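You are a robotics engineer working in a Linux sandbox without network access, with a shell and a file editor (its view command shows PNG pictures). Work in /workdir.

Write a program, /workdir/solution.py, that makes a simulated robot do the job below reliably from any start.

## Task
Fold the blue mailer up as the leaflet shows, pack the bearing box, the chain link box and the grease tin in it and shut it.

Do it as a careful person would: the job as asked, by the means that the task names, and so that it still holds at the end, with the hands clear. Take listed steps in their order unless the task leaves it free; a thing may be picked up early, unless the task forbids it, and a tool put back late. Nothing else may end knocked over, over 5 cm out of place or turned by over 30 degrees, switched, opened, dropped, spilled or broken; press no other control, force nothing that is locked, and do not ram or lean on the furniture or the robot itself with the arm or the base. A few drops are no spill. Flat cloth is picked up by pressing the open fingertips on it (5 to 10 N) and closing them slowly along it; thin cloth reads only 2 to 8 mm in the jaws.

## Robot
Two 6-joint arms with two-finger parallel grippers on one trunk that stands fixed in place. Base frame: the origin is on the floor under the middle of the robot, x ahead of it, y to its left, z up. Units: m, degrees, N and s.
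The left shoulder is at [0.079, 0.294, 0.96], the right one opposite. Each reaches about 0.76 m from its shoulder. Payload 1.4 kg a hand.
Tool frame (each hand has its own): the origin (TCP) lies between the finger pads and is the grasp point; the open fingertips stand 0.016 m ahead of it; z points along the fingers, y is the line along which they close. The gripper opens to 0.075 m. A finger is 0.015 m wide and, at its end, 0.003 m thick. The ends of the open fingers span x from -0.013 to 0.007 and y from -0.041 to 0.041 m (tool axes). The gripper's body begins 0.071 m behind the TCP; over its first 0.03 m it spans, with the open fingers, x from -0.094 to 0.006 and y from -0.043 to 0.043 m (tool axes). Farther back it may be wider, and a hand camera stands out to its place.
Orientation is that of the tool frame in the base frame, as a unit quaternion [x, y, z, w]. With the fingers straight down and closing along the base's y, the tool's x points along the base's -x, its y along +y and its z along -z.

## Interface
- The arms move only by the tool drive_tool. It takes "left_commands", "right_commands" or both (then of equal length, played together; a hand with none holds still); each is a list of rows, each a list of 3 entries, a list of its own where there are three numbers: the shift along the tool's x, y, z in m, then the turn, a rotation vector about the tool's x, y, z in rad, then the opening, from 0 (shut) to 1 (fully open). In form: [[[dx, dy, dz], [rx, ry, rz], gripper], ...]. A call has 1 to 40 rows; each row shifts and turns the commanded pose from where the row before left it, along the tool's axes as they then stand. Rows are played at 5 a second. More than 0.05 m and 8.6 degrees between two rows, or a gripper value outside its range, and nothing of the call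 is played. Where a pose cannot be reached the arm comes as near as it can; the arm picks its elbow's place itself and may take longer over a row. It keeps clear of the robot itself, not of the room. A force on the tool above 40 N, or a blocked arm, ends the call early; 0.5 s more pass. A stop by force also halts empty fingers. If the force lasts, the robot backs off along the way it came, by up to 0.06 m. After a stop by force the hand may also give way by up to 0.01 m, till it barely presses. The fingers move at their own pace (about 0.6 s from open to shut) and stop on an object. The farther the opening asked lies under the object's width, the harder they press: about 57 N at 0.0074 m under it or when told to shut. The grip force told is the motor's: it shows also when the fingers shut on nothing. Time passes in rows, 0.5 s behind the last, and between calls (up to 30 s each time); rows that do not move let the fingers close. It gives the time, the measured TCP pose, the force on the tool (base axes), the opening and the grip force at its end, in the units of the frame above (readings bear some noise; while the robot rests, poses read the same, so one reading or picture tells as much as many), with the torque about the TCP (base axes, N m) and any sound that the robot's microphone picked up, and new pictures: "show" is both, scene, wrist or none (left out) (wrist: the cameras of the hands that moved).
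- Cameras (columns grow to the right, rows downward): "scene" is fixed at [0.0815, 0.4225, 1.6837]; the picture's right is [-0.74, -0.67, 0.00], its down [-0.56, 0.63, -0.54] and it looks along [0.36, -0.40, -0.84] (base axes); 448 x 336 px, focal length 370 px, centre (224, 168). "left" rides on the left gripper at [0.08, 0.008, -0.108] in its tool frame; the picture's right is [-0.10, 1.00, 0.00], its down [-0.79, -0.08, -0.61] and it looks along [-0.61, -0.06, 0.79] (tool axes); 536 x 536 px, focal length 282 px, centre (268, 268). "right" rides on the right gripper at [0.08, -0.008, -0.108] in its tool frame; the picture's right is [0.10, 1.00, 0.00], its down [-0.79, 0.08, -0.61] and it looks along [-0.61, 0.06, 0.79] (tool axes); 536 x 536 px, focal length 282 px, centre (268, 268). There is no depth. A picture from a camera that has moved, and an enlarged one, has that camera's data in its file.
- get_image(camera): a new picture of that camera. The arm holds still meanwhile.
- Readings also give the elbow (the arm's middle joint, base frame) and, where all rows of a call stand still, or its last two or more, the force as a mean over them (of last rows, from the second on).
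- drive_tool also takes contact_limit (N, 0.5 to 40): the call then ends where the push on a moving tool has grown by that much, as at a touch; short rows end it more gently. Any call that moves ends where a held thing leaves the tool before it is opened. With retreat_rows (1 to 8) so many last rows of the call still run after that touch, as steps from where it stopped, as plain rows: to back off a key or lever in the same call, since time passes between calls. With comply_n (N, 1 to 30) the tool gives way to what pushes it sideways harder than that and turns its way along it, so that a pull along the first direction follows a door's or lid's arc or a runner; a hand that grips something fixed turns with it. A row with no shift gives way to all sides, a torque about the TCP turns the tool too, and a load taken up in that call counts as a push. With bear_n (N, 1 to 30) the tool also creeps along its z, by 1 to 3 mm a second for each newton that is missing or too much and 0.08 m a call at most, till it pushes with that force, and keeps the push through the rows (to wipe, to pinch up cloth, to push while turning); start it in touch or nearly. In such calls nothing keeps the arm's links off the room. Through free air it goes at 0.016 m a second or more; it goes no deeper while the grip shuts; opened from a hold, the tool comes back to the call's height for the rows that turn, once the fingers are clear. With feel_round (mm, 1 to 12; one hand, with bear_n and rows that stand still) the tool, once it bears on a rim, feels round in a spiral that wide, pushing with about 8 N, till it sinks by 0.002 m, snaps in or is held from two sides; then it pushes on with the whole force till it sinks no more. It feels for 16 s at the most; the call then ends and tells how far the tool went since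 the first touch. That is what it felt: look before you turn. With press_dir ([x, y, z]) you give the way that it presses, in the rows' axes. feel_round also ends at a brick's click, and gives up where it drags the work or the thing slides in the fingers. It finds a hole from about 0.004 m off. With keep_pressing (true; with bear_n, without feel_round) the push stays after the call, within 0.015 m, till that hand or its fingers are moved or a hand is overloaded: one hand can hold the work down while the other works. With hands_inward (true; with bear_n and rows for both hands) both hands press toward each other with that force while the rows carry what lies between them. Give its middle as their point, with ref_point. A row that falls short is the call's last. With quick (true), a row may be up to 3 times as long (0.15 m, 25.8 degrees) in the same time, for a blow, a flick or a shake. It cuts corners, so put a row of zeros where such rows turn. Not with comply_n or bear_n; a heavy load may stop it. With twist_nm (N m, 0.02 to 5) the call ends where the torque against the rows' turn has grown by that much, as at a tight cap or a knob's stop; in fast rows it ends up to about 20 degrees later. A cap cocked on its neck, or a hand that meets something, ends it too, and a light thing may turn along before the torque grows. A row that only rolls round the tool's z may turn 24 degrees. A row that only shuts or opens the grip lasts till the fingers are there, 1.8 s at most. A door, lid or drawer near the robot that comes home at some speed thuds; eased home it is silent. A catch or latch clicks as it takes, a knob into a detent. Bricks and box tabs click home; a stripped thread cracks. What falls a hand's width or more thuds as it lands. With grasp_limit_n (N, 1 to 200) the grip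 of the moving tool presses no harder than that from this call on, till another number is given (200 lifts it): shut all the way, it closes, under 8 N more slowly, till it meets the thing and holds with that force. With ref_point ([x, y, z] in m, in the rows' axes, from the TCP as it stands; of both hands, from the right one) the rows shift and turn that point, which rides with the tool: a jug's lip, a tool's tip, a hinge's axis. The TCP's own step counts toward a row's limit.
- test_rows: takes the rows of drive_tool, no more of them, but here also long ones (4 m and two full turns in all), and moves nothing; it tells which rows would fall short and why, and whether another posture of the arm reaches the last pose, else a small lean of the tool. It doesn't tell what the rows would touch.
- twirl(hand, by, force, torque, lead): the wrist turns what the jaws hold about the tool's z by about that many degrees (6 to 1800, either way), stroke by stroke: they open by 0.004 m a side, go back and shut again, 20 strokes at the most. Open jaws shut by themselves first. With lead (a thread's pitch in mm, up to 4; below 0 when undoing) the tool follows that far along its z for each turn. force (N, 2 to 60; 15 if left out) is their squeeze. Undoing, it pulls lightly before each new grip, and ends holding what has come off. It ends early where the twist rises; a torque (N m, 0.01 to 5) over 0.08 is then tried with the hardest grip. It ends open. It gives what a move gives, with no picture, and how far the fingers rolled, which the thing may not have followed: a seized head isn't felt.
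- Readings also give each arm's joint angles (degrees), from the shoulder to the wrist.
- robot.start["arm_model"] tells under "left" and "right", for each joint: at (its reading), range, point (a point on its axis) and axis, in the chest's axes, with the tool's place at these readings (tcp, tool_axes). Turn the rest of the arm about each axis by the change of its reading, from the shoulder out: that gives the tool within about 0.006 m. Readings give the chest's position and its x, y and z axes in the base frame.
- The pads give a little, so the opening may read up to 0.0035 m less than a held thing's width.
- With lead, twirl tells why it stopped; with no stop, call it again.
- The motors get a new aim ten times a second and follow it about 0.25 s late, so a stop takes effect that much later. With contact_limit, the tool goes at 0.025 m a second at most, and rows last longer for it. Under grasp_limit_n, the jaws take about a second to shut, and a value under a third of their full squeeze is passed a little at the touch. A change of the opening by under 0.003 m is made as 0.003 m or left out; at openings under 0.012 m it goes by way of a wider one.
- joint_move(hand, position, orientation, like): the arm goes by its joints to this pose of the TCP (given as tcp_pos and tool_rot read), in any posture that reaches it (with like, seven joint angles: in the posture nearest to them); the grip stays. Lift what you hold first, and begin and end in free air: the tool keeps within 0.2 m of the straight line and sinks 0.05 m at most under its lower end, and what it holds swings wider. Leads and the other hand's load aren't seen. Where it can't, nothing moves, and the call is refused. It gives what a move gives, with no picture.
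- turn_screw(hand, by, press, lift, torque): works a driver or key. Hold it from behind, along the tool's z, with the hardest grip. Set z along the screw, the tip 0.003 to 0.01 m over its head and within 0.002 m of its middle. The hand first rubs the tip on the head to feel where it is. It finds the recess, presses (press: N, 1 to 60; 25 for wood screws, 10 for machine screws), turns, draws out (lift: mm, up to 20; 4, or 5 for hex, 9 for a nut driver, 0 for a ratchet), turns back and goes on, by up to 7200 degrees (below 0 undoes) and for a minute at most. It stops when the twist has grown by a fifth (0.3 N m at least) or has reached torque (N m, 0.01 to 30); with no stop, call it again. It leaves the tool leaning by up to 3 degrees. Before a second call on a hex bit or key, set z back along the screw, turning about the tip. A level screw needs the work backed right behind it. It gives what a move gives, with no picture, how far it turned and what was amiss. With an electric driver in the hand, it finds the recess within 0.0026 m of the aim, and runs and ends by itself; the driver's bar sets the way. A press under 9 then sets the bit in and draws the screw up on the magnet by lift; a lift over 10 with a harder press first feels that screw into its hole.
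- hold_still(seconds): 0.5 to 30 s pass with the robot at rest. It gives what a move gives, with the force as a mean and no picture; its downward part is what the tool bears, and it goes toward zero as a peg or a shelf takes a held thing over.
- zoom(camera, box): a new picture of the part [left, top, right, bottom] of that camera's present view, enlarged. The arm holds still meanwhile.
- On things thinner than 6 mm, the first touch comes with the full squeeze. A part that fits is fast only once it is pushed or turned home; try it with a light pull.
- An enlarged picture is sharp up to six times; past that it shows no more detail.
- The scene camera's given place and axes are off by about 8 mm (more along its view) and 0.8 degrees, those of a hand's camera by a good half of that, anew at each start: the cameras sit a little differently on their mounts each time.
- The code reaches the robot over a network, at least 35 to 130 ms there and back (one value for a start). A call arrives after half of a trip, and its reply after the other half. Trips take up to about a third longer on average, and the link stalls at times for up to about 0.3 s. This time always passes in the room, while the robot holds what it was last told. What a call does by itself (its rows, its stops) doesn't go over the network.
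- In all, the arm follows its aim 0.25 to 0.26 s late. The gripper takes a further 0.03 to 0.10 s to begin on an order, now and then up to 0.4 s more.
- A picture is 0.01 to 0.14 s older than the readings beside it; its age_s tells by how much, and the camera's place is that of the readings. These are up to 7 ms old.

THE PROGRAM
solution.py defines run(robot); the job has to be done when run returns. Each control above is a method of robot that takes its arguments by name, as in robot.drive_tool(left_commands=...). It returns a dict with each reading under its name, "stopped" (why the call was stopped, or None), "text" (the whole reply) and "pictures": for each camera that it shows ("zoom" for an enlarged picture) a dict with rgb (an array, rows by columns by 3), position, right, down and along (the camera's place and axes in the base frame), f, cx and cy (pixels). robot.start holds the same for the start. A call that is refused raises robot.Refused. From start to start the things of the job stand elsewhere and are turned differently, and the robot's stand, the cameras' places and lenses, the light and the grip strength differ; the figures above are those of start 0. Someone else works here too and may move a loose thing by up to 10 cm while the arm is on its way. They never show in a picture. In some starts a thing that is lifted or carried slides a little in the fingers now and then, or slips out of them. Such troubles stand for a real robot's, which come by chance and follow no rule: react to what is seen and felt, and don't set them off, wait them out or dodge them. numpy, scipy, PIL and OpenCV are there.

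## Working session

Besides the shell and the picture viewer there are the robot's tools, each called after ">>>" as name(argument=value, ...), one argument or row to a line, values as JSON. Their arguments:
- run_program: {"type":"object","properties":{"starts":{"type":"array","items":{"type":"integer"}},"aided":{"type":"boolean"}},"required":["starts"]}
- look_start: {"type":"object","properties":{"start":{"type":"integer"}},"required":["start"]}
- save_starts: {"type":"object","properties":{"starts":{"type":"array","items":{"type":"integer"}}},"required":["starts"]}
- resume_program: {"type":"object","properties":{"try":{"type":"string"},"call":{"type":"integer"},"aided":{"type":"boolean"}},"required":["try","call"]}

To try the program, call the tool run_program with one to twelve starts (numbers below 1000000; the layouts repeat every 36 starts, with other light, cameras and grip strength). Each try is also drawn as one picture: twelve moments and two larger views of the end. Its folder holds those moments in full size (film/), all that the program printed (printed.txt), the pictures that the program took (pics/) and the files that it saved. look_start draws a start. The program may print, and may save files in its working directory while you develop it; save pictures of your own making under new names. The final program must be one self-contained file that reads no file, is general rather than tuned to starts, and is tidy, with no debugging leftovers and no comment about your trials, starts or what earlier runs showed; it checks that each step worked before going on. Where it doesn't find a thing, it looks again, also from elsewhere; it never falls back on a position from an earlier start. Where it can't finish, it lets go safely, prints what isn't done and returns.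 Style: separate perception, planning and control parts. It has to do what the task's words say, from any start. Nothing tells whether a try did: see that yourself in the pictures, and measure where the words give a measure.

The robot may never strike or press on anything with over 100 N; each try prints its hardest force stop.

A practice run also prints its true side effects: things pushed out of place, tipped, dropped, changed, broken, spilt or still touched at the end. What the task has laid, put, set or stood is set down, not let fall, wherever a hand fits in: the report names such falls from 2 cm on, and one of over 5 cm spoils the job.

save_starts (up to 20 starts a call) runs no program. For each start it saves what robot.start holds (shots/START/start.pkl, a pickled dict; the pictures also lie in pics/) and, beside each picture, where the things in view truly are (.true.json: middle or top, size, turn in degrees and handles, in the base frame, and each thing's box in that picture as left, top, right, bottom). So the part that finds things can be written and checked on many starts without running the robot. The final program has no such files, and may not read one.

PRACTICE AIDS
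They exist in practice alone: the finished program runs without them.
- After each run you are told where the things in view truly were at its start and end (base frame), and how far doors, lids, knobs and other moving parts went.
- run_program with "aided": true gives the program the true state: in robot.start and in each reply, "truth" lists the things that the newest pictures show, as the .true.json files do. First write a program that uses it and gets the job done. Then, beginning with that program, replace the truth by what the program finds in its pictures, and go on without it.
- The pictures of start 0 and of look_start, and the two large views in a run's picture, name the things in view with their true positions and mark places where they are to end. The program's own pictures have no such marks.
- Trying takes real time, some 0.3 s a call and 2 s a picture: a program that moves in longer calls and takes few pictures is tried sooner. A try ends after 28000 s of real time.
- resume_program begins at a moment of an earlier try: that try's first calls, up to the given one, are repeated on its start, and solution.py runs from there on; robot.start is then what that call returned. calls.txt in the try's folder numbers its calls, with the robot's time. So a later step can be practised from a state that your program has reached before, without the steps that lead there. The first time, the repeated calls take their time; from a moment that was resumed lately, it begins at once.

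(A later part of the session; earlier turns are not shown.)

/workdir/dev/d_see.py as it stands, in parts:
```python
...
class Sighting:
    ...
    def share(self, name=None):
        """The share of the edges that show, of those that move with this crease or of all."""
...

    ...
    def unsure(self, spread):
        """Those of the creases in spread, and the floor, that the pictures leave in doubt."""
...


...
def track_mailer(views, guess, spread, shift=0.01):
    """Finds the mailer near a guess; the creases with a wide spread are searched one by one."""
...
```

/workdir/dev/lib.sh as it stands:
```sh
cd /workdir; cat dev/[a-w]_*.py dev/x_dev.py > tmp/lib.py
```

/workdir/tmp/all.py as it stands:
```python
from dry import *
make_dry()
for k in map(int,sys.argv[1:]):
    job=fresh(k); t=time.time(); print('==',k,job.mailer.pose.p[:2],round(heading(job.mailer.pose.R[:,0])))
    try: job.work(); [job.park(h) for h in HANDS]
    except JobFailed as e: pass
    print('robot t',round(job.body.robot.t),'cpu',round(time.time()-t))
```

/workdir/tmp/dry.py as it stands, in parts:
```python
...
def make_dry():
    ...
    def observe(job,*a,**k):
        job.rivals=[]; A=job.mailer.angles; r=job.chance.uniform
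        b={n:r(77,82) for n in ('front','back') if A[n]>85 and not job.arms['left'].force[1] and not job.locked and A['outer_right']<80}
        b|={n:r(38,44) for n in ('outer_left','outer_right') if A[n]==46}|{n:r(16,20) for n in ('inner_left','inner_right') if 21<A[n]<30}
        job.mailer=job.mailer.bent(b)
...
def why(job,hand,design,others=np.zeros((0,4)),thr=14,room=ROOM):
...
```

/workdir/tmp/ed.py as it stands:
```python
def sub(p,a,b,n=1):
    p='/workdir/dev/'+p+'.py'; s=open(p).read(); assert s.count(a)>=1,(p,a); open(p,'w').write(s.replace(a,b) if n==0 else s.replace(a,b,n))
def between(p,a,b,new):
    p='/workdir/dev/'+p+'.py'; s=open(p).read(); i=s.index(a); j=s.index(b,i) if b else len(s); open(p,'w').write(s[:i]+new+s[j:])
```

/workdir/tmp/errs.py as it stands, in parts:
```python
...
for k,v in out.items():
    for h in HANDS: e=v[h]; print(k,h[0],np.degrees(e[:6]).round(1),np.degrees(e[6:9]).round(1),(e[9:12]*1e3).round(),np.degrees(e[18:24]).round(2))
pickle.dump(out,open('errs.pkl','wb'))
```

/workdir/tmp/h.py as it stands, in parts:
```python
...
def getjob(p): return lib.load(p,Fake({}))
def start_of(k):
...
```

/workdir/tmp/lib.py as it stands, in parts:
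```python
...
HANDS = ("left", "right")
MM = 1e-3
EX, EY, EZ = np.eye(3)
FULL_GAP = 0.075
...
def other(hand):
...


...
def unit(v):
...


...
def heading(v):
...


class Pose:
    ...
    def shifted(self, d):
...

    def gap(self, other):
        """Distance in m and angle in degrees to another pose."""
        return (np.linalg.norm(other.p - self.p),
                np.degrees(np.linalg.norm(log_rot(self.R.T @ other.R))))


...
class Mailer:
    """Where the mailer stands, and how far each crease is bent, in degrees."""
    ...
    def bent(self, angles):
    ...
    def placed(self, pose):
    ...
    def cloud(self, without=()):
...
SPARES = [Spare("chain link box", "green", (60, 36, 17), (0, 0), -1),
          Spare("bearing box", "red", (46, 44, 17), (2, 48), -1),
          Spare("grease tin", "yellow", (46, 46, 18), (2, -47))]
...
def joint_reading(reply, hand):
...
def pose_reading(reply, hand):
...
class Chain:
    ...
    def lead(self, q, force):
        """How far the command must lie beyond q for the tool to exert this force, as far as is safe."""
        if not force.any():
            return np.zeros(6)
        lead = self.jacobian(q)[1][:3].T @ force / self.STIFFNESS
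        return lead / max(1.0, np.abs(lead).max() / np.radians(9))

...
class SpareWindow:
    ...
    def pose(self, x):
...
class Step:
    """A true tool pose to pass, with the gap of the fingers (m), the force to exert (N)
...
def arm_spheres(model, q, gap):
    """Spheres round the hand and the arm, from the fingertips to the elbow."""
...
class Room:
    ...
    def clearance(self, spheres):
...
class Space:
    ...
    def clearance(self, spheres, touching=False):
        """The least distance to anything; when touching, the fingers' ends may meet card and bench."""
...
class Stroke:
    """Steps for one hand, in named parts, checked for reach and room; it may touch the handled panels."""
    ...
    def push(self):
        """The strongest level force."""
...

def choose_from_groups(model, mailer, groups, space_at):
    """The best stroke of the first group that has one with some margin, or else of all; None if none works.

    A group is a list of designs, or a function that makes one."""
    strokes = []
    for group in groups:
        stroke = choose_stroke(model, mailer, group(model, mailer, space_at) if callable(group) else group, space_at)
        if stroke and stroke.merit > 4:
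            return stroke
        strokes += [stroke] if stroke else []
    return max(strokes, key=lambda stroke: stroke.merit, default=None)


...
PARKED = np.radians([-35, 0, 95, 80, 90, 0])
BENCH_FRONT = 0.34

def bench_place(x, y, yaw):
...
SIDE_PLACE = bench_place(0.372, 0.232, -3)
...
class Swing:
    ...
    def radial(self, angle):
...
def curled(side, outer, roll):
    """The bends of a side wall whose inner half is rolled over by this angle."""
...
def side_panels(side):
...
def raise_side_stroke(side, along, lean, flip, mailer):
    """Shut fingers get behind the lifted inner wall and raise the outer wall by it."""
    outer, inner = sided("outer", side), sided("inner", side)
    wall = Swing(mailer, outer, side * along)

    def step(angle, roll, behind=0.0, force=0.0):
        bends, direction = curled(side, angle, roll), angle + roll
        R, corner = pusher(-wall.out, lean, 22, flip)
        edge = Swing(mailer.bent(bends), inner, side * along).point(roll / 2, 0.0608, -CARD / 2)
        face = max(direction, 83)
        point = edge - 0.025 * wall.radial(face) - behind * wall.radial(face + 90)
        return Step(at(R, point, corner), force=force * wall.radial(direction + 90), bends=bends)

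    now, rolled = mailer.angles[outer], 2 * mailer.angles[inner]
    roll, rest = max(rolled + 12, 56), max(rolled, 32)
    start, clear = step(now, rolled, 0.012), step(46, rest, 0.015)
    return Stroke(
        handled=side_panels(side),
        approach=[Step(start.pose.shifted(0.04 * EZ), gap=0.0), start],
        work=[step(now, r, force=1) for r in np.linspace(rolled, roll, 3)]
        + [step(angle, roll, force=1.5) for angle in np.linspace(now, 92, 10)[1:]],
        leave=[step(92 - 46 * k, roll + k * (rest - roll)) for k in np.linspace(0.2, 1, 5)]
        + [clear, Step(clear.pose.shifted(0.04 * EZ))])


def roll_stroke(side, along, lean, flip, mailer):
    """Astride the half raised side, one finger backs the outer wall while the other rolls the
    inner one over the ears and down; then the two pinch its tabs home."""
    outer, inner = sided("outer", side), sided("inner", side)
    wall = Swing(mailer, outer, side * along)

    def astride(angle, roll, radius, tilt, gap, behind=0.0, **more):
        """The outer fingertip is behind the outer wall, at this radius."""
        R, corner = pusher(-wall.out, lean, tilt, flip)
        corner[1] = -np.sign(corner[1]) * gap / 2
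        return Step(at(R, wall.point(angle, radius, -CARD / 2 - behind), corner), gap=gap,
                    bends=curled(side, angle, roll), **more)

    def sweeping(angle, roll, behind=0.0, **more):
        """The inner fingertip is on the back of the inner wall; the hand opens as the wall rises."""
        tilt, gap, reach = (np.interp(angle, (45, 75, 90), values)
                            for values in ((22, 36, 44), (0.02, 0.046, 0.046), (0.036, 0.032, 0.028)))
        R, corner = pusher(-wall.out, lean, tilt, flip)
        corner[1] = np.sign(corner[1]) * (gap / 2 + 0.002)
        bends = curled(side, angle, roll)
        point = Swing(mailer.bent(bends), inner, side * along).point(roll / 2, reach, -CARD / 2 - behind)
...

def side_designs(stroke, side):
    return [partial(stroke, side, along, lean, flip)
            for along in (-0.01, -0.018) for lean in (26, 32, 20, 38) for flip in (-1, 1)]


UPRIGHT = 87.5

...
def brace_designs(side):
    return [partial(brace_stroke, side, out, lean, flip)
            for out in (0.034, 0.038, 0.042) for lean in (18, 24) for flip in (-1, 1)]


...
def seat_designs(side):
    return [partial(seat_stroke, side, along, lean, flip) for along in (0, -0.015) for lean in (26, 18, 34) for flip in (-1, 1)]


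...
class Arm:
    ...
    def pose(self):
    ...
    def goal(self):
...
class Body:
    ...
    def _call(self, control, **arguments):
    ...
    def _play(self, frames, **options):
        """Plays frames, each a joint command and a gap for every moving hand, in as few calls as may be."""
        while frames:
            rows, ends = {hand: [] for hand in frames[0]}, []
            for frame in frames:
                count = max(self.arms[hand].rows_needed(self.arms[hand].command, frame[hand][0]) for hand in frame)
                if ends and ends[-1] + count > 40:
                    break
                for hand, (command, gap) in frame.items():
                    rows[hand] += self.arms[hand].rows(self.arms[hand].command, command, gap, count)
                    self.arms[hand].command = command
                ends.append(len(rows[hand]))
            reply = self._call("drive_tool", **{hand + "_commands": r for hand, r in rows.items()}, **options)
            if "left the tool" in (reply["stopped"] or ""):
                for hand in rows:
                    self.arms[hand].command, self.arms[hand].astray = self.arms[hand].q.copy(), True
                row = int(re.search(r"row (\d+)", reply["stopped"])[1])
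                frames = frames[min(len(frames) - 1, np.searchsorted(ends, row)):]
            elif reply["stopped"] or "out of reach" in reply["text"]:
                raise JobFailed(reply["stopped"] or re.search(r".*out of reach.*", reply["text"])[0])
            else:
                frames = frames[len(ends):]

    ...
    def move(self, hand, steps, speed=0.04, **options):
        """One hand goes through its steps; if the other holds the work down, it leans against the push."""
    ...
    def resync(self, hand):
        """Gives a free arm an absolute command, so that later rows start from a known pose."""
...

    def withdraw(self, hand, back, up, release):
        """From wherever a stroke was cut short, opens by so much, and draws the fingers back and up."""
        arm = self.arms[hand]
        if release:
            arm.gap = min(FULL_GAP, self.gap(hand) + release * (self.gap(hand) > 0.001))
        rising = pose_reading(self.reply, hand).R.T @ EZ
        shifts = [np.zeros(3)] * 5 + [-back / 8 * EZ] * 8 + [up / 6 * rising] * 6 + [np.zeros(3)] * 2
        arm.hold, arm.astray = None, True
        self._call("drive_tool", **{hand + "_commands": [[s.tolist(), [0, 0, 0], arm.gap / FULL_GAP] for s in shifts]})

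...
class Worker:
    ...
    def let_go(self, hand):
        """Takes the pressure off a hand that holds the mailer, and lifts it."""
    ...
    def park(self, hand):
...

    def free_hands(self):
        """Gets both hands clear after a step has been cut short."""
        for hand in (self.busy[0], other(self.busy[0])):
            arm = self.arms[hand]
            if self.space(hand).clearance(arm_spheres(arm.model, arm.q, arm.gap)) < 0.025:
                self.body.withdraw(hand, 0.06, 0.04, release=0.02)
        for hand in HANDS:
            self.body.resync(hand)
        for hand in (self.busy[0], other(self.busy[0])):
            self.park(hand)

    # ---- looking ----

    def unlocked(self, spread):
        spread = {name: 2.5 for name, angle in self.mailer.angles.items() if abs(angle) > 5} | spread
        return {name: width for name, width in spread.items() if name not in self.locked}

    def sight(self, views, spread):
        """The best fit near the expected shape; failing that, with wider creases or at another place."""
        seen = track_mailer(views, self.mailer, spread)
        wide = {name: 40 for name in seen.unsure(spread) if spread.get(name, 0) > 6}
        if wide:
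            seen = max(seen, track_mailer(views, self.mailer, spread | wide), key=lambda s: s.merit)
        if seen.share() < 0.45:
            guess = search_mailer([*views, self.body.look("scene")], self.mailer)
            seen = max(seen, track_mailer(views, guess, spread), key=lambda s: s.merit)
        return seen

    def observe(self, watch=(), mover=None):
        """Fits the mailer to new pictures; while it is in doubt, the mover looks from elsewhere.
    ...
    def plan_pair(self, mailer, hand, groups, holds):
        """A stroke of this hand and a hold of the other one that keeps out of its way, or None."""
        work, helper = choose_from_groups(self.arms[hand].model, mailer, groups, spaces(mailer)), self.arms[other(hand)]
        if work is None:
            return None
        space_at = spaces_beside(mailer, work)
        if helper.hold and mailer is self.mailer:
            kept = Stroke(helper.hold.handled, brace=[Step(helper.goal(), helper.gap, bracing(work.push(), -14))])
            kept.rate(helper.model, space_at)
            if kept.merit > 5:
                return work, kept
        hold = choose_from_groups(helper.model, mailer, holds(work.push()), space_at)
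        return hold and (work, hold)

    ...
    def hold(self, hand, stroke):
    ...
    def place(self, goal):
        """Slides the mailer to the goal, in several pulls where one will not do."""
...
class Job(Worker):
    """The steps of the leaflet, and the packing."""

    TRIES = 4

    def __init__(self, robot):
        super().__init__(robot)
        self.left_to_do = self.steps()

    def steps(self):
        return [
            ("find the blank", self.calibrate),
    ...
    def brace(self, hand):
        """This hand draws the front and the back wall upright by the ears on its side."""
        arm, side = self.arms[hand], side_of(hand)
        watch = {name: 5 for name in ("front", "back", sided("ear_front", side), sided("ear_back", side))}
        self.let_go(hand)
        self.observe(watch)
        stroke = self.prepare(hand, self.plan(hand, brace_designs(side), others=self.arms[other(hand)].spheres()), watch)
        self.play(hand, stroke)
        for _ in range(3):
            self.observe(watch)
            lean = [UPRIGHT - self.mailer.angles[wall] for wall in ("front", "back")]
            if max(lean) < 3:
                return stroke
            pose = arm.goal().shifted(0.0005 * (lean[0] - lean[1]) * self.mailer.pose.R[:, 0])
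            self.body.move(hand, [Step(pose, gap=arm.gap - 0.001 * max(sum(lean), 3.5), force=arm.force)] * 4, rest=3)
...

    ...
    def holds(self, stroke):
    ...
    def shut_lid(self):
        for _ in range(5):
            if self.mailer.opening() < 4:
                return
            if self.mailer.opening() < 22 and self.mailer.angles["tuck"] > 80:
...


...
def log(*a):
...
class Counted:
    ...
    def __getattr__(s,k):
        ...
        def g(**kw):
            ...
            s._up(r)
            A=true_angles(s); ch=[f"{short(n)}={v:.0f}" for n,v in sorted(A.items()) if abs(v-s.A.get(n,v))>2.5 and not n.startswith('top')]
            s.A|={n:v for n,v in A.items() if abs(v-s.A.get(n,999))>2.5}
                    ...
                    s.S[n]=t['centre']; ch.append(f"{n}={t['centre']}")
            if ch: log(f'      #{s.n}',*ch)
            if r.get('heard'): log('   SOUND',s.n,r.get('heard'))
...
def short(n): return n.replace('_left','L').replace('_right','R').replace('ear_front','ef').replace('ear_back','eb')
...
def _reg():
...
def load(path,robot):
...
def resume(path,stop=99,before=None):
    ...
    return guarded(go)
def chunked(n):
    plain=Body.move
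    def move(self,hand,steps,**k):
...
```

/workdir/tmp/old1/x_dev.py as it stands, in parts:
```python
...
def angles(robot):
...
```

```bash
cd /workdir/tmp; sh ../dev/lib.sh; cat > q5.py <<'E'
from h import *
for k in range(36):
    st,T=start_of(k); m=T['blue mailer']
    S=[T[s.name]['centre'] for s in SPARES if s.name in T]
    M=Mailer(bench_place(*m['centre'][:2],m['yaw']+90)); c=M.cloud()
    print(k,np.round(m['centre'][:2],3),round(m['yaw']+90),'miny %.3f'%c[:,1].min(),'spares maxy %.3f'%max(s[1] for s in S),'x %.2f-%.2f'%(min(s[0] for s in S),max(s[0] for s in S)),[ (n[:8],np.round(t['centre'][:2],3).tolist()) for n,t in T.items() if 'tray' in n])
E
python3 q5.py
```

```text
0 [0.488 0.246] 5 miny 0.019 spares maxy -0.099 x 0.44-0.51 []
1 [0.384 0.147] 26 miny -0.075 spares maxy -0.185 x 0.38-0.43 [('spares t', [0.401, -0.254])]
2 [0.441 0.263] 21 miny 0.037 spares maxy -0.123 x 0.43-0.57 []
3 [0.465 0.179] 19 miny -0.048 spares maxy -0.175 x 0.38-0.52 []
4 [0.403 0.069] 25 miny -0.154 spares maxy -0.279 x 0.30-0.39 [('spares t', [0.343, -0.338])]
5 [0.345 0.087] 7 miny -0.141 spares maxy -0.253 x 0.32-0.47 [('spares t', [0.393, -0.256])]
6 [0.473 0.274] 28 miny 0.054 spares maxy -0.074 x 0.41-0.55 []
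7 [0.441 0.249] 6 miny 0.021 spares maxy -0.063 x 0.41-0.42 []
8 [0.409 0.237] 14 miny 0.008 spares maxy -0.070 x 0.42-0.43 [('spares t', [0.425, -0.142])]
9 [0.46  0.157] 14 miny -0.072 spares maxy -0.235 x 0.37-0.45 [('spares t', [0.408, -0.298])]
10 [0.481 0.265] 18 miny 0.037 spares maxy -0.087 x 0.40-0.46 [('spares t', [0.433, -0.152])]
11 [0.444 0.207] -14 miny -0.022 spares maxy -0.117 x 0.33-0.47 [('spares t', [0.398, -0.12])]
12 [0.412 0.268] -20 miny 0.041 spares maxy -0.079 x 0.42-0.44 [('spares t', [0.43, -0.151])]
13 [0.456 0.28 ] -20 miny 0.053 spares maxy -0.085 x 0.41-0.42 []
14 [0.395 0.088] -6 miny -0.140 spares maxy -0.243 x 0.47-0.48 [('spares t', [0.474, -0.315])]
15 [0.479 0.129] 19 miny -0.098 spares maxy -0.265 x 0.51-0.53 []
16 [0.449 0.155] 4 miny -0.072 spares maxy -0.147 x 0.36-0.42 []
17 [0.39  0.183] -7 miny -0.045 spares maxy -0.123 x 0.36-0.49 [('spares t', [0.422, -0.155])]
18 [0.422 0.224] -33 miny 0.000 spares maxy -0.154 x 0.37-0.40 [('spares t', [0.384, -0.227])]
19 [0.333 0.105] -14 miny -0.124 spares maxy -0.211 x 0.28-0.39 []
20 [0.495 0.094] 24 miny -0.130 spares maxy -0.209 x 0.48-0.51 []
21 [0.303 0.277] -33 miny 0.053 spares maxy -0.121 x 0.33-0.37 [('spares t', [0.35, -0.192])]
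22 [0.364 0.139] 3 miny -0.087 spares maxy -0.152 x 0.38-0.38 [('spares t', [0.377, -0.224])]
23 [0.478 0.273] -2 miny 0.048 spares maxy -0.108 x 0.40-0.47 [('spares t', [0.436, -0.168])]
24 [0.378 0.203] -31 miny -0.017 spares maxy -0.074 x 0.37-0.41 [('spares t', [0.393, -0.146])]
25 [0.427 0.276] 38 miny 0.070 spares maxy -0.038 x 0.36-0.43 []
26 [0.395 0.21 ] -13 miny -0.019 spares maxy -0.131 x 0.43-0.47 [('spares t', [0.45, -0.2])]
27 [0.453 0.166] -17 miny -0.062 spares maxy -0.161 x 0.43-0.46 [('spares t', [0.442, -0.231])]
28 [0.485 0.222] -17 miny -0.006 spares maxy -0.099 x 0.49-0.49 []
29 [0.475 0.181] 4 miny -0.046 spares maxy -0.168 x 0.36-0.50 [('spares t', [0.431, -0.171])]
30 [0.404 0.174] -4 miny -0.053 spares maxy -0.135 x 0.26-0.41 [('spares t', [0.338, -0.137])]
31 [0.421 0.239] 15 miny 0.010 spares maxy -0.113 x 0.39-0.40 [('spares t', [0.394, -0.187])]
32 [0.458 0.088] -13 miny -0.141 spares maxy -0.200 x 0.50-0.51 []
33 [0.35  0.132] 7 miny -0.096 spares maxy -0.248 x 0.32-0.46 [('spares t', [0.389, -0.27])]
34 [0.401 0.174] -11 miny -0.055 spares maxy -0.269 x 0.37-0.51 [('spares t', [0.439, -0.287])]
35 [0.461 0.076] -4 miny -0.151 spares maxy -0.269 x 0.41-0.56 [('spares t', [0.488, -0.269])]
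```

```bash
cd /workdir/tmp; cp -r ../dev ../dev_080; cat > e1.py <<'E'
from ed import *
sub('c_arm','np.radians(9))','np.radians(6.5))')
sub('e_plan','''def choose_from_groups(model, mailer, groups, space_at):
    """The best stroke of the first group that has one with some margin, or else of all; None if none works.''','''def choose_from_groups(model, mailer, groups, space_at, margin=4.0):
    """The best stroke of the first group that has one with this margin, or else of all; None if none works.''')
sub('e_plan','stroke.merit > 4:','stroke.merit > margin:')
sub('e_strokes','BENCH_FRONT = 0.34','BENCH_FRONT = 0.352')
sub('e_strokes','point = edge - 0.025 * wall.radial(face)','point = edge - 0.029 * wall.radial(face)')
sub('e_strokes','roll, rest = max(rolled + 12, 56), max(rolled, 32)','roll, rest = max(rolled + 12, 86), max(rolled, 38)')
between('e_strokes','''    now, rolled = mailer.angles[outer], 2 * mailer.angles[inner]
    roll, start = max(rolled, 62)''','def side_designs','''    now, rolled = mailer.angles[outer], 2 * mailer.angles[inner]
    if rolled > 72:
        roll, tilt = rolled + 10, np.clip(90 - now, 20, 48)
        approach = [astride(now, rolled, radius, tilt, 0.04, 0.006) for radius in (0.09, 0.052)]
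        sweep = [astride(now + k * (90 - now), roll, 0.052, tilt + k * (20 - tilt), 0.04, force=-2 * wall.out)
                 for k in np.linspace(0, 1, 7)]
    else:
        roll, start = 90, sweeping(now, rolled, 0.014)
        approach = [Step(start.pose.shifted(0.02 * (wall.out + EZ)), gap=start.gap), start]
        sweep = [sweeping(now, (rolled + roll) / 2)]
        sweep += [sweeping(angle, roll, force=-1.5 * wall.out) for angle in np.linspace(now, 90, 7)]
        sweep += [astride(90, roll, radius * MM, tilt, gap * MM, force=-2 * EZ, speed=0.02)
                  for radius, tilt, gap in ((50, 35, 44), (50, 25, 41))]
    work = [astride(90, max(roll, r), radius * MM, tilt, gap * MM, force=-force * EZ, speed=0.015)
            for r, radius, tilt, gap, force in ((100, 54, 28, 30, 3), (110, 54, 28, 21, 5), (125, 51, 19, 19, 8),
                                                (145, 47, 10, 18, 10), (155, 42, 5, 18, 10), (155, 32, 2, 23, 7),
                                                (155, 20, 0, 29, 4))]
    pinched, ironed = (astride(90, 180, radius, 0, 0.01) for radius in (0.02, 0.01))
    stroke = Stroke(
        handled=side_panels(side), approach=approach, sweep=sweep, work=work,
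        pinch=[pinched] + [Step(pinched.pose, gap=0.0)] * 15,
        ease=[Step(pinched.pose, force=-force * EZ) for force in (3, 6, 9, 9, 9, 9)],
        iron=[Step(pinched.pose, force=-force * EZ) for force in (12, 15)]
        + [Step(ironed.pose, force=-18 * EZ, speed=0.008)] * 2,
        relax=[Step(ironed.pose, force=-force * EZ) for force in (12, 6, 2)],
        leave=[Step(ironed.pose, gap=gap * MM) for gap in (13, 13, 13, 18, 24, 30, 30)]
        + [Step(ironed.pose.shifted(0.075 * EZ), bends=ironed.bends)])
    stroke.grips = {"pinch": 50, "ease": 24, "iron": 14, "relax": 14}
    return stroke


''')
sub('e_strokes','UPRIGHT = 87.5','UPRIGHT = 89.0')
sub('e_strokes','for out in (0.034, 0.038, 0.042) for','for out in (0.034, 0.038, 0.042, 0.046, 0.0485) for')
sub('e_strokes','for lean in (26, 18, 34) for flip in (-1, 1)]','for lean in (18, 26, 34) for flip in (-1, 1)]')
sub('g_job','''        for _ in range(3):
            self.observe(watch)
            lean =''','''        for _ in range(5):
            self.observe(watch)
            lean =''')
sub('g_job','if max(lean) < 3:','if max(lean) < 3.5:')
sub('g_job','holds(work.push()), space_at)','holds(work.push()), space_at, margin=8)')
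sub('g_job','TRIES = 4','TRIES = 6')
# perception with rivals
sub('g_job','''        """The best fit near the expected shape; failing that, with wider creases or at another place."""
        seen = track_mailer(views, self.mailer, spread)
''','''        """The best fit near the expected shape or a rival; failing that, with wider creases or at another place."""
        seen = track_mailer(views, self.mailer, spread)
        if seen.share() < 0.75 or seen.unsure(spread):
            seen = max([seen, *(track_mailer(views, rival, spread) for rival in self.rivals)], key=lambda s: s.merit)
''')
# freeing the hands
between('g_job','    def free_hands(self):','    # ---- looking','''    def back_off(self, hand):
        """From wherever a stroke was cut short, takes the force off and draws the hand out by the freest way."""
        arm, space = self.arms[hand], self.space(hand)
        if arm.hold and not arm.astray:
            return self.let_go(hand)
        if arm.force.any() and not arm.astray:
            self.body.move(hand, [Step(arm.goal())] * 3)
        spheres, back = arm_spheres(arm.model, arm.q, arm.gap), -arm.pose().R[:, 2]
        if space.clearance(spheres) < 0.025:
            ways = [0.075 * unit(share * back + (1 - share) * EZ) for share in (0.0, 0.5, 1.0)]
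            self.body.withdraw(hand, max(ways, key=lambda way: sum(
                min(0.01, space.clearance(spheres + np.r_[k * way, 0])) for k in np.linspace(0.2, 1, 5))))

    def free_hands(self):
        """Gets both hands clear after a step has been cut short."""
        hands = self.busy[0], other(self.busy[0])
        for hand in hands:
            self.back_off(hand)
        for hand in hands:
            self.body.resync(hand)
        for hand in hands:
            self.park(hand)

''')
between('f_ctl','    def withdraw(','    def gap(','''    def withdraw(self, hand, way):
        """Lets go of what the fingers hold, and shifts them by this much from wherever they are told to be."""
        arm = self.arms[hand]
        arm.gap = min(FULL_GAP, self.gap(hand) + 0.02 * (self.gap(hand) > 0.001))
        shift = pose_reading(self.reply, hand).R.T @ way / 12
        arm.hold, arm.astray = None, True
        self._call("drive_tool", **{hand + "_commands": [[(k * shift).tolist(), [0, 0, 0], arm.gap / FULL_GAP]
                                                         for k in [0] * 5 + [1] * 12 + [0] * 2]})

''')
sub('f_ctl','''            if "left the tool" in (reply["stopped"] or ""):
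                for hand in rows:
                    self.arms[hand].command, self.arms[hand].astray = self.arms[hand].q.copy(), True
''','''            for hand in rows if reply["stopped"] else ():
                self.arms[hand].command, self.arms[hand].astray = self.arms[hand].q.copy(), True
            if "left the tool" in (reply["stopped"] or ""):
''')
E
python3 e1.py; grep -n "withdraw\|astray" ../dev/*.py; sed -n '/^class Sighting/,/^def search_mailer/p' ../dev/d_see.py
```

```text
../dev/f_ctl.py:11:    hold: the stroke by which it holds the mailer; astray: the robot's command may differ from the one kept here."""
../dev/f_ctl.py:21:        self.hold, self.astray = None, False
../dev/f_ctl.py:139:                self.arms[hand].command, self.arms[hand].astray = self.arms[hand].q.copy(), True
../dev/f_ctl.py:184:        arm.astray = False
../dev/f_ctl.py:186:    def withdraw(self, hand, way):
../dev/f_ctl.py:191:        arm.hold, arm.astray = None, True
../dev/g_job.py:29:        if arm.astray:
../dev/g_job.py:52:        if arm.hold and not arm.astray:
../dev/g_job.py:54:        if arm.force.any() and not arm.astray:
../dev/g_job.py:59:            self.body.withdraw(hand, max(ways, key=lambda way: sum(
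../dev/g_kpack.py:76:        self.body.withdraw("right", 0, max(0, above.p[2] - self.arms["right"].pose().p[2]), release=0)
class Sighting:
    """A fit of the mailer to some views: its merit, the share of its edges that show, and
    how unsure, in degrees, each fitted crease and, in m, its place still are."""

    def __init__(self, mailer, edge_sets, doubt, shift):
        self.mailer, self.doubt, self.shift = mailer, doubt, shift
        self.owners = np.concatenate([edges.owners for edges in edge_sets])
        self.shown = np.concatenate([edges.support() for edges in edge_sets])
        self.merit = self.shown.sum() - 0.5 * np.sum(~self.shown)

    def share(self, name=None):
        """The share of the edges that show, of those that move with this crease or of all."""
        chosen = self.shown[np.isin(self.owners, carried_by(name))] if name else self.shown
        return chosen.sum() / (len(chosen) + 2)

    def is_lost(self):
        return len(self.shown) > 80 and self.share() < 0.3

    def unsure(self, spread):
        """Those of the creases in spread, and the floor, that the pictures leave in doubt."""
        names = [name for name, doubt in self.doubt.items()
                 if spread[name] > 3 and (doubt > 2.5 or self.share(name) < 0.5)]
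        return names + ["floor"] * bool(self.share() < 0.55 or self.shift > 0.002)


def pixel_rates(mailer, names, owners, points, slope):
    """How edge points move in the picture as the mailer shifts and turns and these creases bend."""
    rates = [slope[:, 0], slope[:, 1], np.cross(points - mailer.pose.p, slope)[:, 2]]
    for name in names:
        hinges = [mailer.crease(panel) for panel in PANELS if crease_of(panel) == name]
        rates.append(np.isin(owners, carried_by(name)) * sum(np.cross(points - hinge, slope) @ axis for hinge, axis in hinges))
    return np.transpose(rates)


def fit_mailer(views, guess, spread, shift=0.01, reaches=(24, 14, 8, 5, 3, 3), panels=PANELS):
    """Fits the mailer's place, and the creases named in spread (degrees), to these panels' edges."""
    names = list(spread)
    first = 3 + len(names)
    firmness = 1 / np.r_[shift, shift, 8 * shift, np.radians(list(spread.values())),
                         np.kron([view.slack for view in views], [0.0006] * 3 + [np.radians(0.2)] * 3)] ** 2
    change = np.zeros(len(firmness))

    def state():
        pose = Pose(guess.pose.p + [*change[:2], 0], exp_rot(change[2] * EZ) @ guess.pose.R)
        bends = {name: guess.angles[name] + np.degrees(d) for name, d in zip(names, change[3:])}
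        fitted = Mailer(pose, guess.angles | bends)
        cameras = [Pose(view.pose.p + d[:3], exp_rot(d[3:]) @ view.pose.R)
                   for view, d in zip(views, change[first:].reshape(-1, 6))]
        return fitted, [EdgeSet(view, camera, fitted, panels) for view, camera in zip(views, cameras)]

    for reach in reaches:
        mailer, edge_sets = state()
        rows, misses = [], []
        for k, edges in enumerate(edge_sets):
            offset, found = edges.search(reach)
            points, slope = edges.points[found], edges.slope[found]
            block = np.zeros((len(points), len(change)))
            block[:, :first] = pixel_rates(mailer, names, edges.owners[found], points, slope)
            block[:, first + 6 * k:first + 6 * k + 6] = -np.c_[slope, np.cross(points - edges.view.pose.p, slope)]
            rows.append(block)
            misses.append(offset[found])
        rows, misses = np.vstack(rows), np.concatenate(misses)
        step, scale = np.zeros(len(change)), max(0.7, reach / 5)
        for k in range(7):
            weight = 1 / (1 + ((misses - rows @ step) / (scale * max(1, 4 - k))) ** 2) / (2 * scale) ** 2
            info = rows.T @ (rows * weight[:, None]) + np.diag(firmness)
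            step = np.linalg.solve(info, rows.T @ (weight * misses) - firmness * change)
        change += step
    sigma = np.sqrt(np.diag(np.linalg.inv(info)))
    return Sighting(*state(), dict(zip(names, np.degrees(sigma[3:]))), max(*sigma[:2], sigma[2] / 8))


def scan_crease(views, mailer, name, spread):
    """The mailer with this crease at the angle, near the present one, at which its edges show best."""
    def merit(bent):
        total = -0.7 * ((bent.angles[name] - mailer.angles[name]) / spread) ** 2
        for view in views:
            offset, found = EdgeSet(view, view.pose, bent).search(6)
            total += np.sum(found / (1 + (offset / 3) ** 2) - 0.3)
        return total

    pace = 2.0 if len(carried_by(name)) > 1 else 4.0
    angles = mailer.angles[name] + np.arange(-2.5 * spread, 2.5 * spread + 1, pace)
    return max((mailer.bent({name: angle}) for angle in angles), key=merit)


def track_mailer(views, guess, spread, shift=0.01):
    """Finds the mailer near a guess; the creases with a wide spread are searched one by one."""
    loose = [name for name in CREASES if spread.get(name, 0) > 6]
    steady = [name for name in PANELS if not set(lineage(name)) & set(loose)]
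    plain = fit_mailer(views, guess, spread, shift)
    if not loose:
        return plain
    mailer = fit_mailer(views, guess, {n: s for n, s in spread.items() if n in steady}, shift, panels=steady).mailer
    for name in loose:
        mailer = scan_crease(views, mailer, name, spread[name])
    return max(plain, fit_mailer(views, mailer, spread, shift, (8, 5, 3, 3)), key=lambda seen: seen.merit)


def search_mailer(views, guess):
```

```bash
cd /workdir; cat dev/g_kpack.py dev/g_llid.py
```

```text
    # ---- packing ----

    def look_down(self, hand, x, y):
        """Looks at a place on the bench from above, and notes the spares that show."""
        posture = overhead_posture(self.arms[hand].model, hand, np.array([x, y, SPARE_LEVEL]), self.space(hand))
        if posture is None:
            return {}
        self.go(hand, posture, FULL_GAP)
        view = self.body.look(hand)
        seen = {spare: pose for spare in SPARES if (pose := find_spare(view, spare))}
        self.spares |= seen
        self.tray = {spare: pose.p for spare, pose in seen.items()} | self.tray
        return seen

    def search(self, spare):
        last = [self.spares[spare].p[:2]] if spare in self.spares else []
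        for place in last + LOOKOUTS + [self.mailer.pose.p[:2]]:
            if spare in self.look_down("right", *place):
                return
        raise JobFailed(f"the {spare.name} is nowhere to be seen")

    def is_packed(self, spare):
        """Whether the spare lies in the mailer, clear of where the lid's flaps go."""
        corners = self.mailer.pose.inverse() @ self.spares[spare] @ spare.corners
        return bool(np.all(np.abs(corners[:, :2] - [0.003, 0]) < [0.054, 0.082]))

    def holds(self, stroke):
        return abs(self.body.gap("right") - stroke.width + 0.001) < 0.005

    def plan_packing(self, spare):
        """A stroke that packs the spare; if the mailer must stand elsewhere for it, that is done instead."""
        designs, room = pack_designs(spare, self.spares[spare]), self.room(without=spare)
        for place, brushing in product([self.mailer.pose, *PACK_PLACES], ((), ("tuck",))):
            mailer = self.mailer.placed(place)
            space = Space(mailer.cloud(brushing), self.arms["left"].spheres(), room)
            stroke = choose_stroke(self.arms["right"].model, mailer, designs, lambda *_: space, 7)
            if stroke is not None and stroke.merit > 2.5:
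                if place is self.mailer.pose:
                    return stroke
                self.place(place)
                self.let_go("right")
                return None
        raise JobFailed(f"there is no room to take the {spare.name}")

    def pick(self, spare, stroke):
        """Takes the spare up and returns the stroke as it was done; None if the spare has moved."""
        self.go("right", stroke.postures[0], stroke.steps()[0].gap, rest=3)
        self.body.move("right", stroke.parts["approach"], rest=4)
        self.arms["right"].learn_lag()
        pose = find_spare(self.body.look("right"), spare)
        if pose is None or np.linalg.norm(pose.p - self.spares[spare].p) > 0.012:
            self.body.move("right", stroke.parts["lift"][1:])
            return None
        self.spares[spare] = Pose(pose.p, self.spares[spare].R)
        stroke = drawn_up(partial(pack_stroke, spare, self.spares[spare], *stroke.design.args[2:]), self.mailer)
        self.play("right", stroke, "grasp", "lift")
        return stroke

    def lay_in(self, stroke):
        """Carries what the right hand holds into the mailer; False if it is lost on the way."""
        arm = self.arms["right"]
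        self.go("right", posture_for(arm.model, stroke.parts["carry"][0].pose), load=stroke.load)
        self.glance(HANDS, ("lid", "tuck"))
        if not self.holds(stroke):
            return False
        stroke = stroke.design(self.mailer)
        self.play("right", stroke, "lower")
        arm.learn_lag()
        self.play("right", stroke, "lay", "leave")
        return True

    def put_back(self, stroke):
        """Sets what the right hand holds down where it was taken from."""
        above, taken = stroke.parts["lift"][-1].pose, stroke.parts["grasp"][0].pose
        self.body.withdraw("right", 0, max(0, above.p[2] - self.arms["right"].pose().p[2]), release=0)
        self.go("right", posture_for(self.arms["right"].model, above), load=stroke.load)
        self.body.move("right", [Step(taken.shifted(0.01 * EZ)), Step(taken, speed=0.012)]
                       + [Step(taken, gap=stroke.width + 0.01)] * 6 + [Step(above)])

    def pack(self, spare):
        for _ in range(7):
            self.search(spare)
            if self.is_packed(spare):
                return
            stroke = self.plan_packing(spare)
            stroke = stroke and self.pick(spare, stroke)
            try:
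                if stroke and self.holds(stroke) and self.lay_in(stroke):
                    self.spares[spare] = self.mailer.pose @ Pose(spare.slot)
                    return
            except JobFailed:
                if self.holds(stroke) and self.arms["right"].gap < stroke.width:
                    self.put_back(stroke)
                raise
        raise JobFailed(f"the {spare.name} could not be packed")

    def pack_all(self):
        self.busy = "right", {}
        if not self.spares and not is_near(self.mailer.pose, PACK_PLACES[0], 0.01, 3):
            self.place(PACK_PLACES[0])
        self.let_go("right")
        self.park("left")
        for spare in SPARES:
            if spare not in self.spares:
                self.search(spare)
        for _ in range(3):
            for spare in SPARES:
                if not self.is_packed(spare):
                    self.pack(spare)
            seen = self.look_down("right", *self.mailer.pose.p[:2])
            self.glance(["right"])
            for spare in set(SPARES) - set(seen):
                self.search(spare)
            if all(map(self.is_packed, SPARES)):
                self.spares = {}
                return
        raise JobFailed("the spares do not all lie in the mailer")

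    # ---- the lid ----

    def bend_wing(self, side):
        wing, hand = sided("wing", side), HANDS[side < 0]
        for _ in range(4):
            if self.mailer.angles[wing] > 83:
                return
            groups = [partial(steered_designs, partial(push_stroke, wing, side * along, 0.041, 168, 0.028))
                      for along in (0.005, 0.015)]
            stroke = self.set_up(LID_PLACE, hand, groups, partial(front_clasps, -side, force=12))
            self.perform(hand, stroke, {"lid": 6, wing: 15})
        raise JobFailed(f"the {wing} would not bend")

    def set_up_lid(self, designs):
        return self.set_up(TUCK_PLACE, "right", [designs], steady_holds)

    def bend_tuck(self):
        for _ in range(4):
            if self.mailer.angles["tuck"] > 42:
                return
            self.perform("right", self.set_up_lid(tuck_bend_designs()), {"lid": 10, "tuck": 12})
        raise JobFailed("the tuck flap would not bend")

    def tuck_in(self):
        watch = {"lid": 12, "tuck": 12}
        stroke = self.begin("right", self.set_up_lid(lid_designs(tuck_in_stroke)), watch)
        self.play("right", stroke)
        self.rivals.append(self.mailer.bent({"lid": 54, "tuck": 60}))
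        self.play("right", shut_stroke(*stroke.design.args, self.mailer), "work", "leave")
        self.observe(watch, mover="right")

    def shut_lid(self):
        for _ in range(5):
            if self.mailer.opening() < 4:
                return
            if self.mailer.opening() < 22 and self.mailer.angles["tuck"] > 80:
                self.perform("right", self.set_up_lid(lid_designs(shut_stroke)), {"lid": 8, "tuck": 5})
            else:
                self.tuck_in()
        raise JobFailed("the lid would not stay shut")


def run(robot):
    job = Job(robot)
    try:
        job.work()
        for hand in HANDS:
            job.park(hand)
    except JobFailed as trouble:
        print(f"Stopped: {trouble}.")
        for name, _ in job.left_to_do:
            print("Not done:", name)
        with suppress(JobFailed):
            job.free_hands()
```

```bash
cd /workdir/tmp; cat > e2.py <<'E'
from ed import *
sub('g_job','''        seen = track_mailer(views, self.mailer, spread)
        if seen.share() < 0.75 or seen.unsure(spread):
            seen = max([seen, *(track_mailer(views, rival, spread) for rival in self.rivals)], key=lambda s: s.merit)
''','''        seen = max((track_mailer(views, shape, spread) for shape in (self.mailer, *self.rivals)), key=lambda s: s.merit)
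''')
sub('f_ctl','''    def withdraw(self, hand, way):
        """Lets go of what the fingers hold, and shifts them by this much from wherever they are told to be."""
        arm = self.arms[hand]
        arm.gap = min(FULL_GAP, self.gap(hand) + 0.02 * (self.gap(hand) > 0.001))
''','''    def withdraw(self, hand, way, release=True):
        """Shifts the fingers by this much from wherever they are told to be; first they release what they hold."""
        arm = self.arms[hand]
        if release:
            arm.gap = min(FULL_GAP, self.gap(hand) + 0.02 * (self.gap(hand) > 0.001))
''')
sub('g_kpack','self.body.withdraw("right", 0, max(0, above.p[2] - self.arms["right"].pose().p[2]), release=0)','self.body.withdraw("right", max(0, above.p[2] - self.arms["right"].pose().p[2]) * EZ, release=False)')
sub('x_dev'," and not n.startswith('top')]","]")
sub('x_dev',"            if ch: log(","""            for h in HANDS:
                if np.linalg.norm(r.get(h+'_force',0))>30: ch.append(f"F{h[0]}={np.round(r[h+'_force']).astype(int)}")
            if ch: log(""")
sub('x_dev',"def chunked(n):",'''def auto(paths,stop=99,before=None):
    def go(robot):
        _reg(); q=np.r_[joint_reading(robot.start,'left'),joint_reading(robot.start,'right')]
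        def miss(p):
            j,n=pickle.load(open('/workdir/runs/'+p+'.pkl','rb')); return np.abs(np.r_[j.arms['left'].q,j.arms['right'].q]-q).max()
        p=min(paths,key=miss); log('RESUME',p,round(miss(p),4))
        resume(p,stop(p) if callable(stop) else stop,before)(robot)
    return go
def chunked(n):''')
E
python3 e2.py
sed -i "s/b={n:r(77,82) for n in ('front','back')/b={n:r(64,68)+3*(n=='back') for n in ('front','back')/; s/if A\[n\]>85 and not job.arms/if A[n]>72 and not job.arms/" dry.py
sh ../dev/lib.sh; grep -n "PLACE" ../dev/e_tpack.py ../dev/e_ulid.py | head; (timeout 560 python3 all.py 3 > o3.txt 2>&1 &  timeout 560 python3 all.py 25 > o25.txt 2>&1; wait); grep -v "^plan.*m[1-9][0-9] *$" o3.txt | cut -c1-170 | head -70
```

```text
../dev/e_tpack.py:3:PACK_PLACES = [bench_place(*place) for place in ((0.37, 0.12, 0), (0.37, 0.15, 0), (0.345, 0.15, 0), (0.39, 0.13, 15),
../dev/e_ulid.py:3:LID_PLACE, TUCK_PLACE = bench_place(0.398, 0.11, 0), bench_place(0.385, 0.12, -21)
== 3 [0.465 0.179] 19
STAGE s01 raise the back wall #0 t0
drag [0.375 0.23 ] 14 press right [ 0  -0.125 0  ] (50, -25, 90) m12 press left [0.02 0.125 0  ] (0, 0, 0) m28
plan L NONE carry_stroke 
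plan L NONE carry_stroke 
plan L carry back 36 1 ((46, 26), (75, 25), (90, 8), (110, -12), (130, -25), (165, -33)) m3 
STAGE s02 raise the front wall #56 t183
drag [0.42  0.232] -5 press right [ 0  -0.185 0  ] (15, 0, 0) m27 press left [0  0.185 0  ] (0, 50, 0) m22
plan L carry front 37 1 ((0, 48), (60, 28), (85, 0), (105, -18), (120, -25)) m4 
FAIL the front wall would not stand up ['<module>', 'work', 'attempt', 'raise_wall']
robot t 367 cpu 13
```

```bash
cd /workdir/tmp; python3 - <<'E'
s=open('dry.py').read()
s=s.replace("b={n:r(64,68)+3*(n=='back') for n in ('front','back') if A[n]>72 and not job.arms","late=A['ear_back_right']>58; b={n:r(64,68)+3*(n=='back') if late else r(73,80) for n in ('front','back') if A[n]>(72 if late else 85) and not job.arms")
s=s.replace("for n in ('inner_left','inner_right') if 21<A[n]<30}","for n in ('inner_left','inner_right') if 23<A[n]<30}")
open('dry.py','w').write(s)
E
(timeout 560 python3 all.py 3 > o3.txt 2>&1 &  timeout 560 python3 all.py 25 > o25.txt 2>&1; wait); grep -v "^plan.*m[1-9][0-9] *$" o3.txt | cut -c1-150 | head -70;  grep -v "^plan.*m[1-9][0-9] *$" o25.txt | cut -c1-150 | head -70
```

```text
== 3 [0.465 0.179] 19
STAGE s01 raise the back wall #0 t0
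drag [0.375 0.23 ] 14 press right [ 0  -0.125 0  ] (50, -25, 90) m12 press left [0.02 0.125 0  ] (0, 0, 0) m28
plan L NONE carry_stroke 
plan L NONE carry_stroke 
plan L carry back 36 1 ((46, 26), (75, 25), (90, 8), (110, -12), (130, -25), (165, -33)) m3 
STAGE s02 raise the front wall #47 t152
drag [0.42  0.232] -5 press right [ 0  -0.185 0  ] (15, 0, 0) m27 press left [0  0.185 0  ] (0, 50, 0) m18
plan L carry front 41 1 ((0, 35), (60, 28), (85, 0), (105, -18), (120, -25)) m1 
drag [0.435 0.232] -5 press right [ 0  -0.185 0  ] (15, 0, 0) m24 press left [0  0.185 0  ] (0, 0, 0) m28
STAGE s03 fold in the left back ear #90 t288
plan L NONE  
plan L NONE  
plan L NONE  
plan L NONE  
plan L NONE  
plan L NONE  
plan L NONE  
plan L NONE  
plan L NONE  
plan L NONE  
plan L NONE  
plan L NONE  
plan L push ear_back_left -0.012 0.044 140 0.03 z[ 0.1 -0.8 -0.6] z[ 0.1 -0.8 -0.6] m9 
drag [0.365 0.22 ] 4 press right [ 0  -0.185 0  ] (15, 0, 0) m25 press left [0  0.185 0  ] (0, 0, 0) m23
plan L push ear_back_left -0.012 0.044 140 0.03 z[ 0.1 -0.8 -0.6] z[ 0.1 -0.8 -0.6] m6 
STAGE s04 fold in the left front ear #105 t340
STAGE s05 fold in the right front ear #110 t360
STAGE s06 fold in the right back ear #118 t388
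drag [0.41  0.222] -26 press right [ 0.038 -0.185 0  ] (15, 0, -45) m28 press left [0  0.185 0  ] (15, -25, 45) m13
STAGE s07 raise the right side wall #133 t438
plan R lift inner_right 0.0 0.061 0 -1 m8 
drag [0.372 0.232] -3 press right [ 0  -0.185 0  ] (15, 0, 0) m22 press left [0  0.185 0  ] (0, 0, 0) m23
plan R lift inner_right 0.0 0.061 0 -1 m8 
plan R raise_side -1 -0.018 20 -1 m2 
plan R raise_side -1 -0.018 20 -1 m2 
plan R raise_side -1 -0.018 20 -1 m2 
plan R raise_side -1 -0.018 32 -1 m6 
plan R raise_side -1 -0.018 20 -1 m2 
plan R raise_side -1 -0.018 20 -1 m2 
plan R raise_side -1 -0.018 20 -1 m2 
plan R raise_side -1 -0.01 20 -1 m4 
plan R raise_side -1 -0.018 32 -1 m7 
drag [0.387 0.247] -10 press right [ 0  -0.185 0  ] (0, -25, 0) m13 press left [0  0.185 0  ] (0, 0, 0) m28
plan R raise_side -1 -0.018 32 -1 m7 
STAGE s08 raise the left side wall #165 t543
STAGE s09 roll in the right side wall #181 t601
plan R roll -1 -0.018 32 -1 m5 
plan L press left [0  0.055 0  ] (40, -50, 0) m7 4s
plan L press left [0  0.04 0 ] (28, -50, 45) m16 6s
plan L brace 1 0.042 18 1 m2 
STAGE s10 roll in the left side wall #201 t672
plan R clasp outer_right 0.01 34 -1 m8 
STAGE s11 pack the spares #213 t717
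slide [0.37 0.12] 0 clasp outer_right 0.01 42 -1 m15
plan R pack bearing box 180 28 4 83 m1 
plan R NONE pack_stroke 
plan R pack grease tin 30 22 4 83 m8 
STAGE s12 bend the lid's right wing #247 t852
STAGE s13 bend the lid's left wing #254 t881
STAGE s14 bend the tuck flap #263 t917
slide [0.385 0.12 ] -21 clasp front -0.035 15 -1 m32
STAGE s15 shut the lid #276 t958
robot t 999 cpu 119
== 25 [0.427 0.276] 38
STAGE s01 raise the back wall #0 t0
drag [0.375 0.23 ] 14 press right [ 0.02 -0.125 0  ] (50, 0, -45) m15 press left [0.02 0.125 0  ] (0, 0, 0) m28
plan L NONE carry_stroke 
plan L NONE carry_stroke 
plan L carry back 36 1 ((46, 26), (75, 25), (90, 8), (110, -12), (130, -25), (165, -33)) m3 
STAGE s02 raise the front wall #47 t151
drag [0.42  0.232] -5 press right [ 0  -0.185 0  ] (15, 0, 0) m26 press left [0  0.185 0  ] (0, 50, 0) m18
plan L carry front 37 1 ((0, 48), (60, 28), (85, 0), (105, -18), (120, -25)) m3 
STAGE s03 fold in the left back ear #80 t263
plan L NONE  
plan L NONE  
plan L NONE  
plan L NONE  
plan L NONE  
plan L NONE  
plan L NONE  
plan L NONE  
plan L NONE  
plan L NONE  
plan L NONE  
plan L NONE  
plan L push ear_back_left -0.012 0.044 140 0.03 z[ 0.1 -0.8 -0.6] z[ 0.1 -0.8 -0.6] m9 
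drag [0.365 0.22 ] 4 press right [ 0  -0.185 0  ] (15, 0, 0) m28 press left [0  0.185 0  ] (0, 0, 0) m18
plan L push ear_back_left -0.012 0.044 140 0.03 z[ 0.1 -0.8 -0.6] z[ 0.1 -0.8 -0.6] m9 
STAGE s04 fold in the left front ear #95 t313
STAGE s05 fold in the right front ear #100 t331
STAGE s06 fold in the right back ear #108 t360
drag [0.41  0.222] -26 press right [ 0.038 -0.185 0  ] (15, 0, -45) m29 press left [0  0.185 0  ] (15, -50, 90) m13
STAGE s07 raise the right side wall #123 t412
plan R lift inner_right 0.0 0.061 0 -1 m8 
drag [0.372 0.232] -3 press right [ 0  -0.185 0  ] (15, 0, 0) m12 press left [0  0.185 0  ] (0, 0, 0) m22
plan R lift inner_right 0.0 0.061 0 -1 m8 
plan R raise_side -1 -0.018 38 -1 m1 
plan R raise_side -1 -0.018 38 -1 m1 
plan R raise_side -1 -0.01 38 -1 m1 
plan R raise_side -1 -0.018 38 -1 m1 
plan R raise_side -1 -0.018 38 -1 m1 
plan R raise_side -1 -0.018 38 -1 m1 
plan R raise_side -1 -0.01 26 -1 m1 
plan R raise_side -1 -0.018 38 -1 m1 
plan R raise_side -1 -0.01 38 -1 m1 
plan R raise_side -1 -0.018 38 -1 m1 
plan R raise_side -1 -0.01 38 -1 m1 
plan R raise_side -1 -0.018 38 -1 m1 
plan R raise_side -1 -0.018 20 1 m0 
plan R raise_side -1 -0.018 38 -1 m1 
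plan R NONE raise_side_stroke 
STAGE s08 raise the left side wall #148 t495
plan L NONE raise_side_stroke 
plan L NONE raise_side_stroke 
plan L NONE raise_side_stroke 
plan L NONE raise_side_stroke 
plan L NONE raise_side_stroke 
plan L NONE raise_side_stroke 
plan L NONE raise_side_stroke 
plan L NONE raise_side_stroke 
plan L NONE raise_side_stroke 
plan L NONE raise_side_stroke 
plan L NONE raise_side_stroke 
plan L NONE raise_side_stroke 
plan L NONE raise_side_stroke 
plan L NONE raise_side_stroke 
plan L NONE raise_side_stroke 
FAIL the left hand has no room to work ['work', 'attempt', 'raise_side', 'set_up_side', 'set_up']
robot t 534 cpu 98
```

```bash
cd /workdir/tmp; cat > q6.py <<'E'
from dry import *
for k in (3,6):
    job=getjob(f'080_start{k}/s08'); print(k,job.mailer.pose.p,heading(job.mailer.pose.R[:,0]),{short(n):round(v) for n,v in job.mailer.angles.items() if abs(v)>3})
    for side,hand in ((-1,'right'),(1,'left')):
        job.mailer=job.mailer.placed(SIDE_PLACE).bent(curled(side,2,42))
        for d in side_designs(raise_side_stroke,side)[8::2]: why(job,hand,d,thr=9)
E
python3 q6.py | cut -c1-260
```

```text
3 [0.3755 0.2323 0.743 ] -4.0565509466312175 {'front': 66, 'back': 69, 'ebL': 70, 'efL': 72, 'ebR': 72, 'efR': 76, 'outerR': 36, 'innerR': 21}
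raise_side -1 -0.018 26 -1 | 
raise_side -1 -0.018 32 -1 | 
raise_side -1 -0.018 20 -1 | 
raise_side -1 -0.018 38 -1 | 
raise_side 1 -0.018 26 -1 | 
raise_side 1 -0.018 32 -1 | 
raise_side 1 -0.018 20 -1 | 
raise_side 1 -0.018 38 -1 | 
6 [0.3754 0.233  0.743 ] -4.21496971051299 {'front': 65, 'back': 69, 'ebL': 71, 'efL': 71, 'ebR': 72, 'efR': 73, 'outerR': 40, 'innerR': 20}
raise_side -1 -0.018 26 -1 | 
raise_side -1 -0.018 32 -1 | 
raise_side -1 -0.018 20 -1 | 
raise_side -1 -0.018 38 -1 | 
raise_side 1 -0.018 26 -1 | 
raise_side 1 -0.018 32 -1 | 
raise_side 1 -0.018 20 -1 | 
raise_side 1 -0.018 38 -1 | 
```

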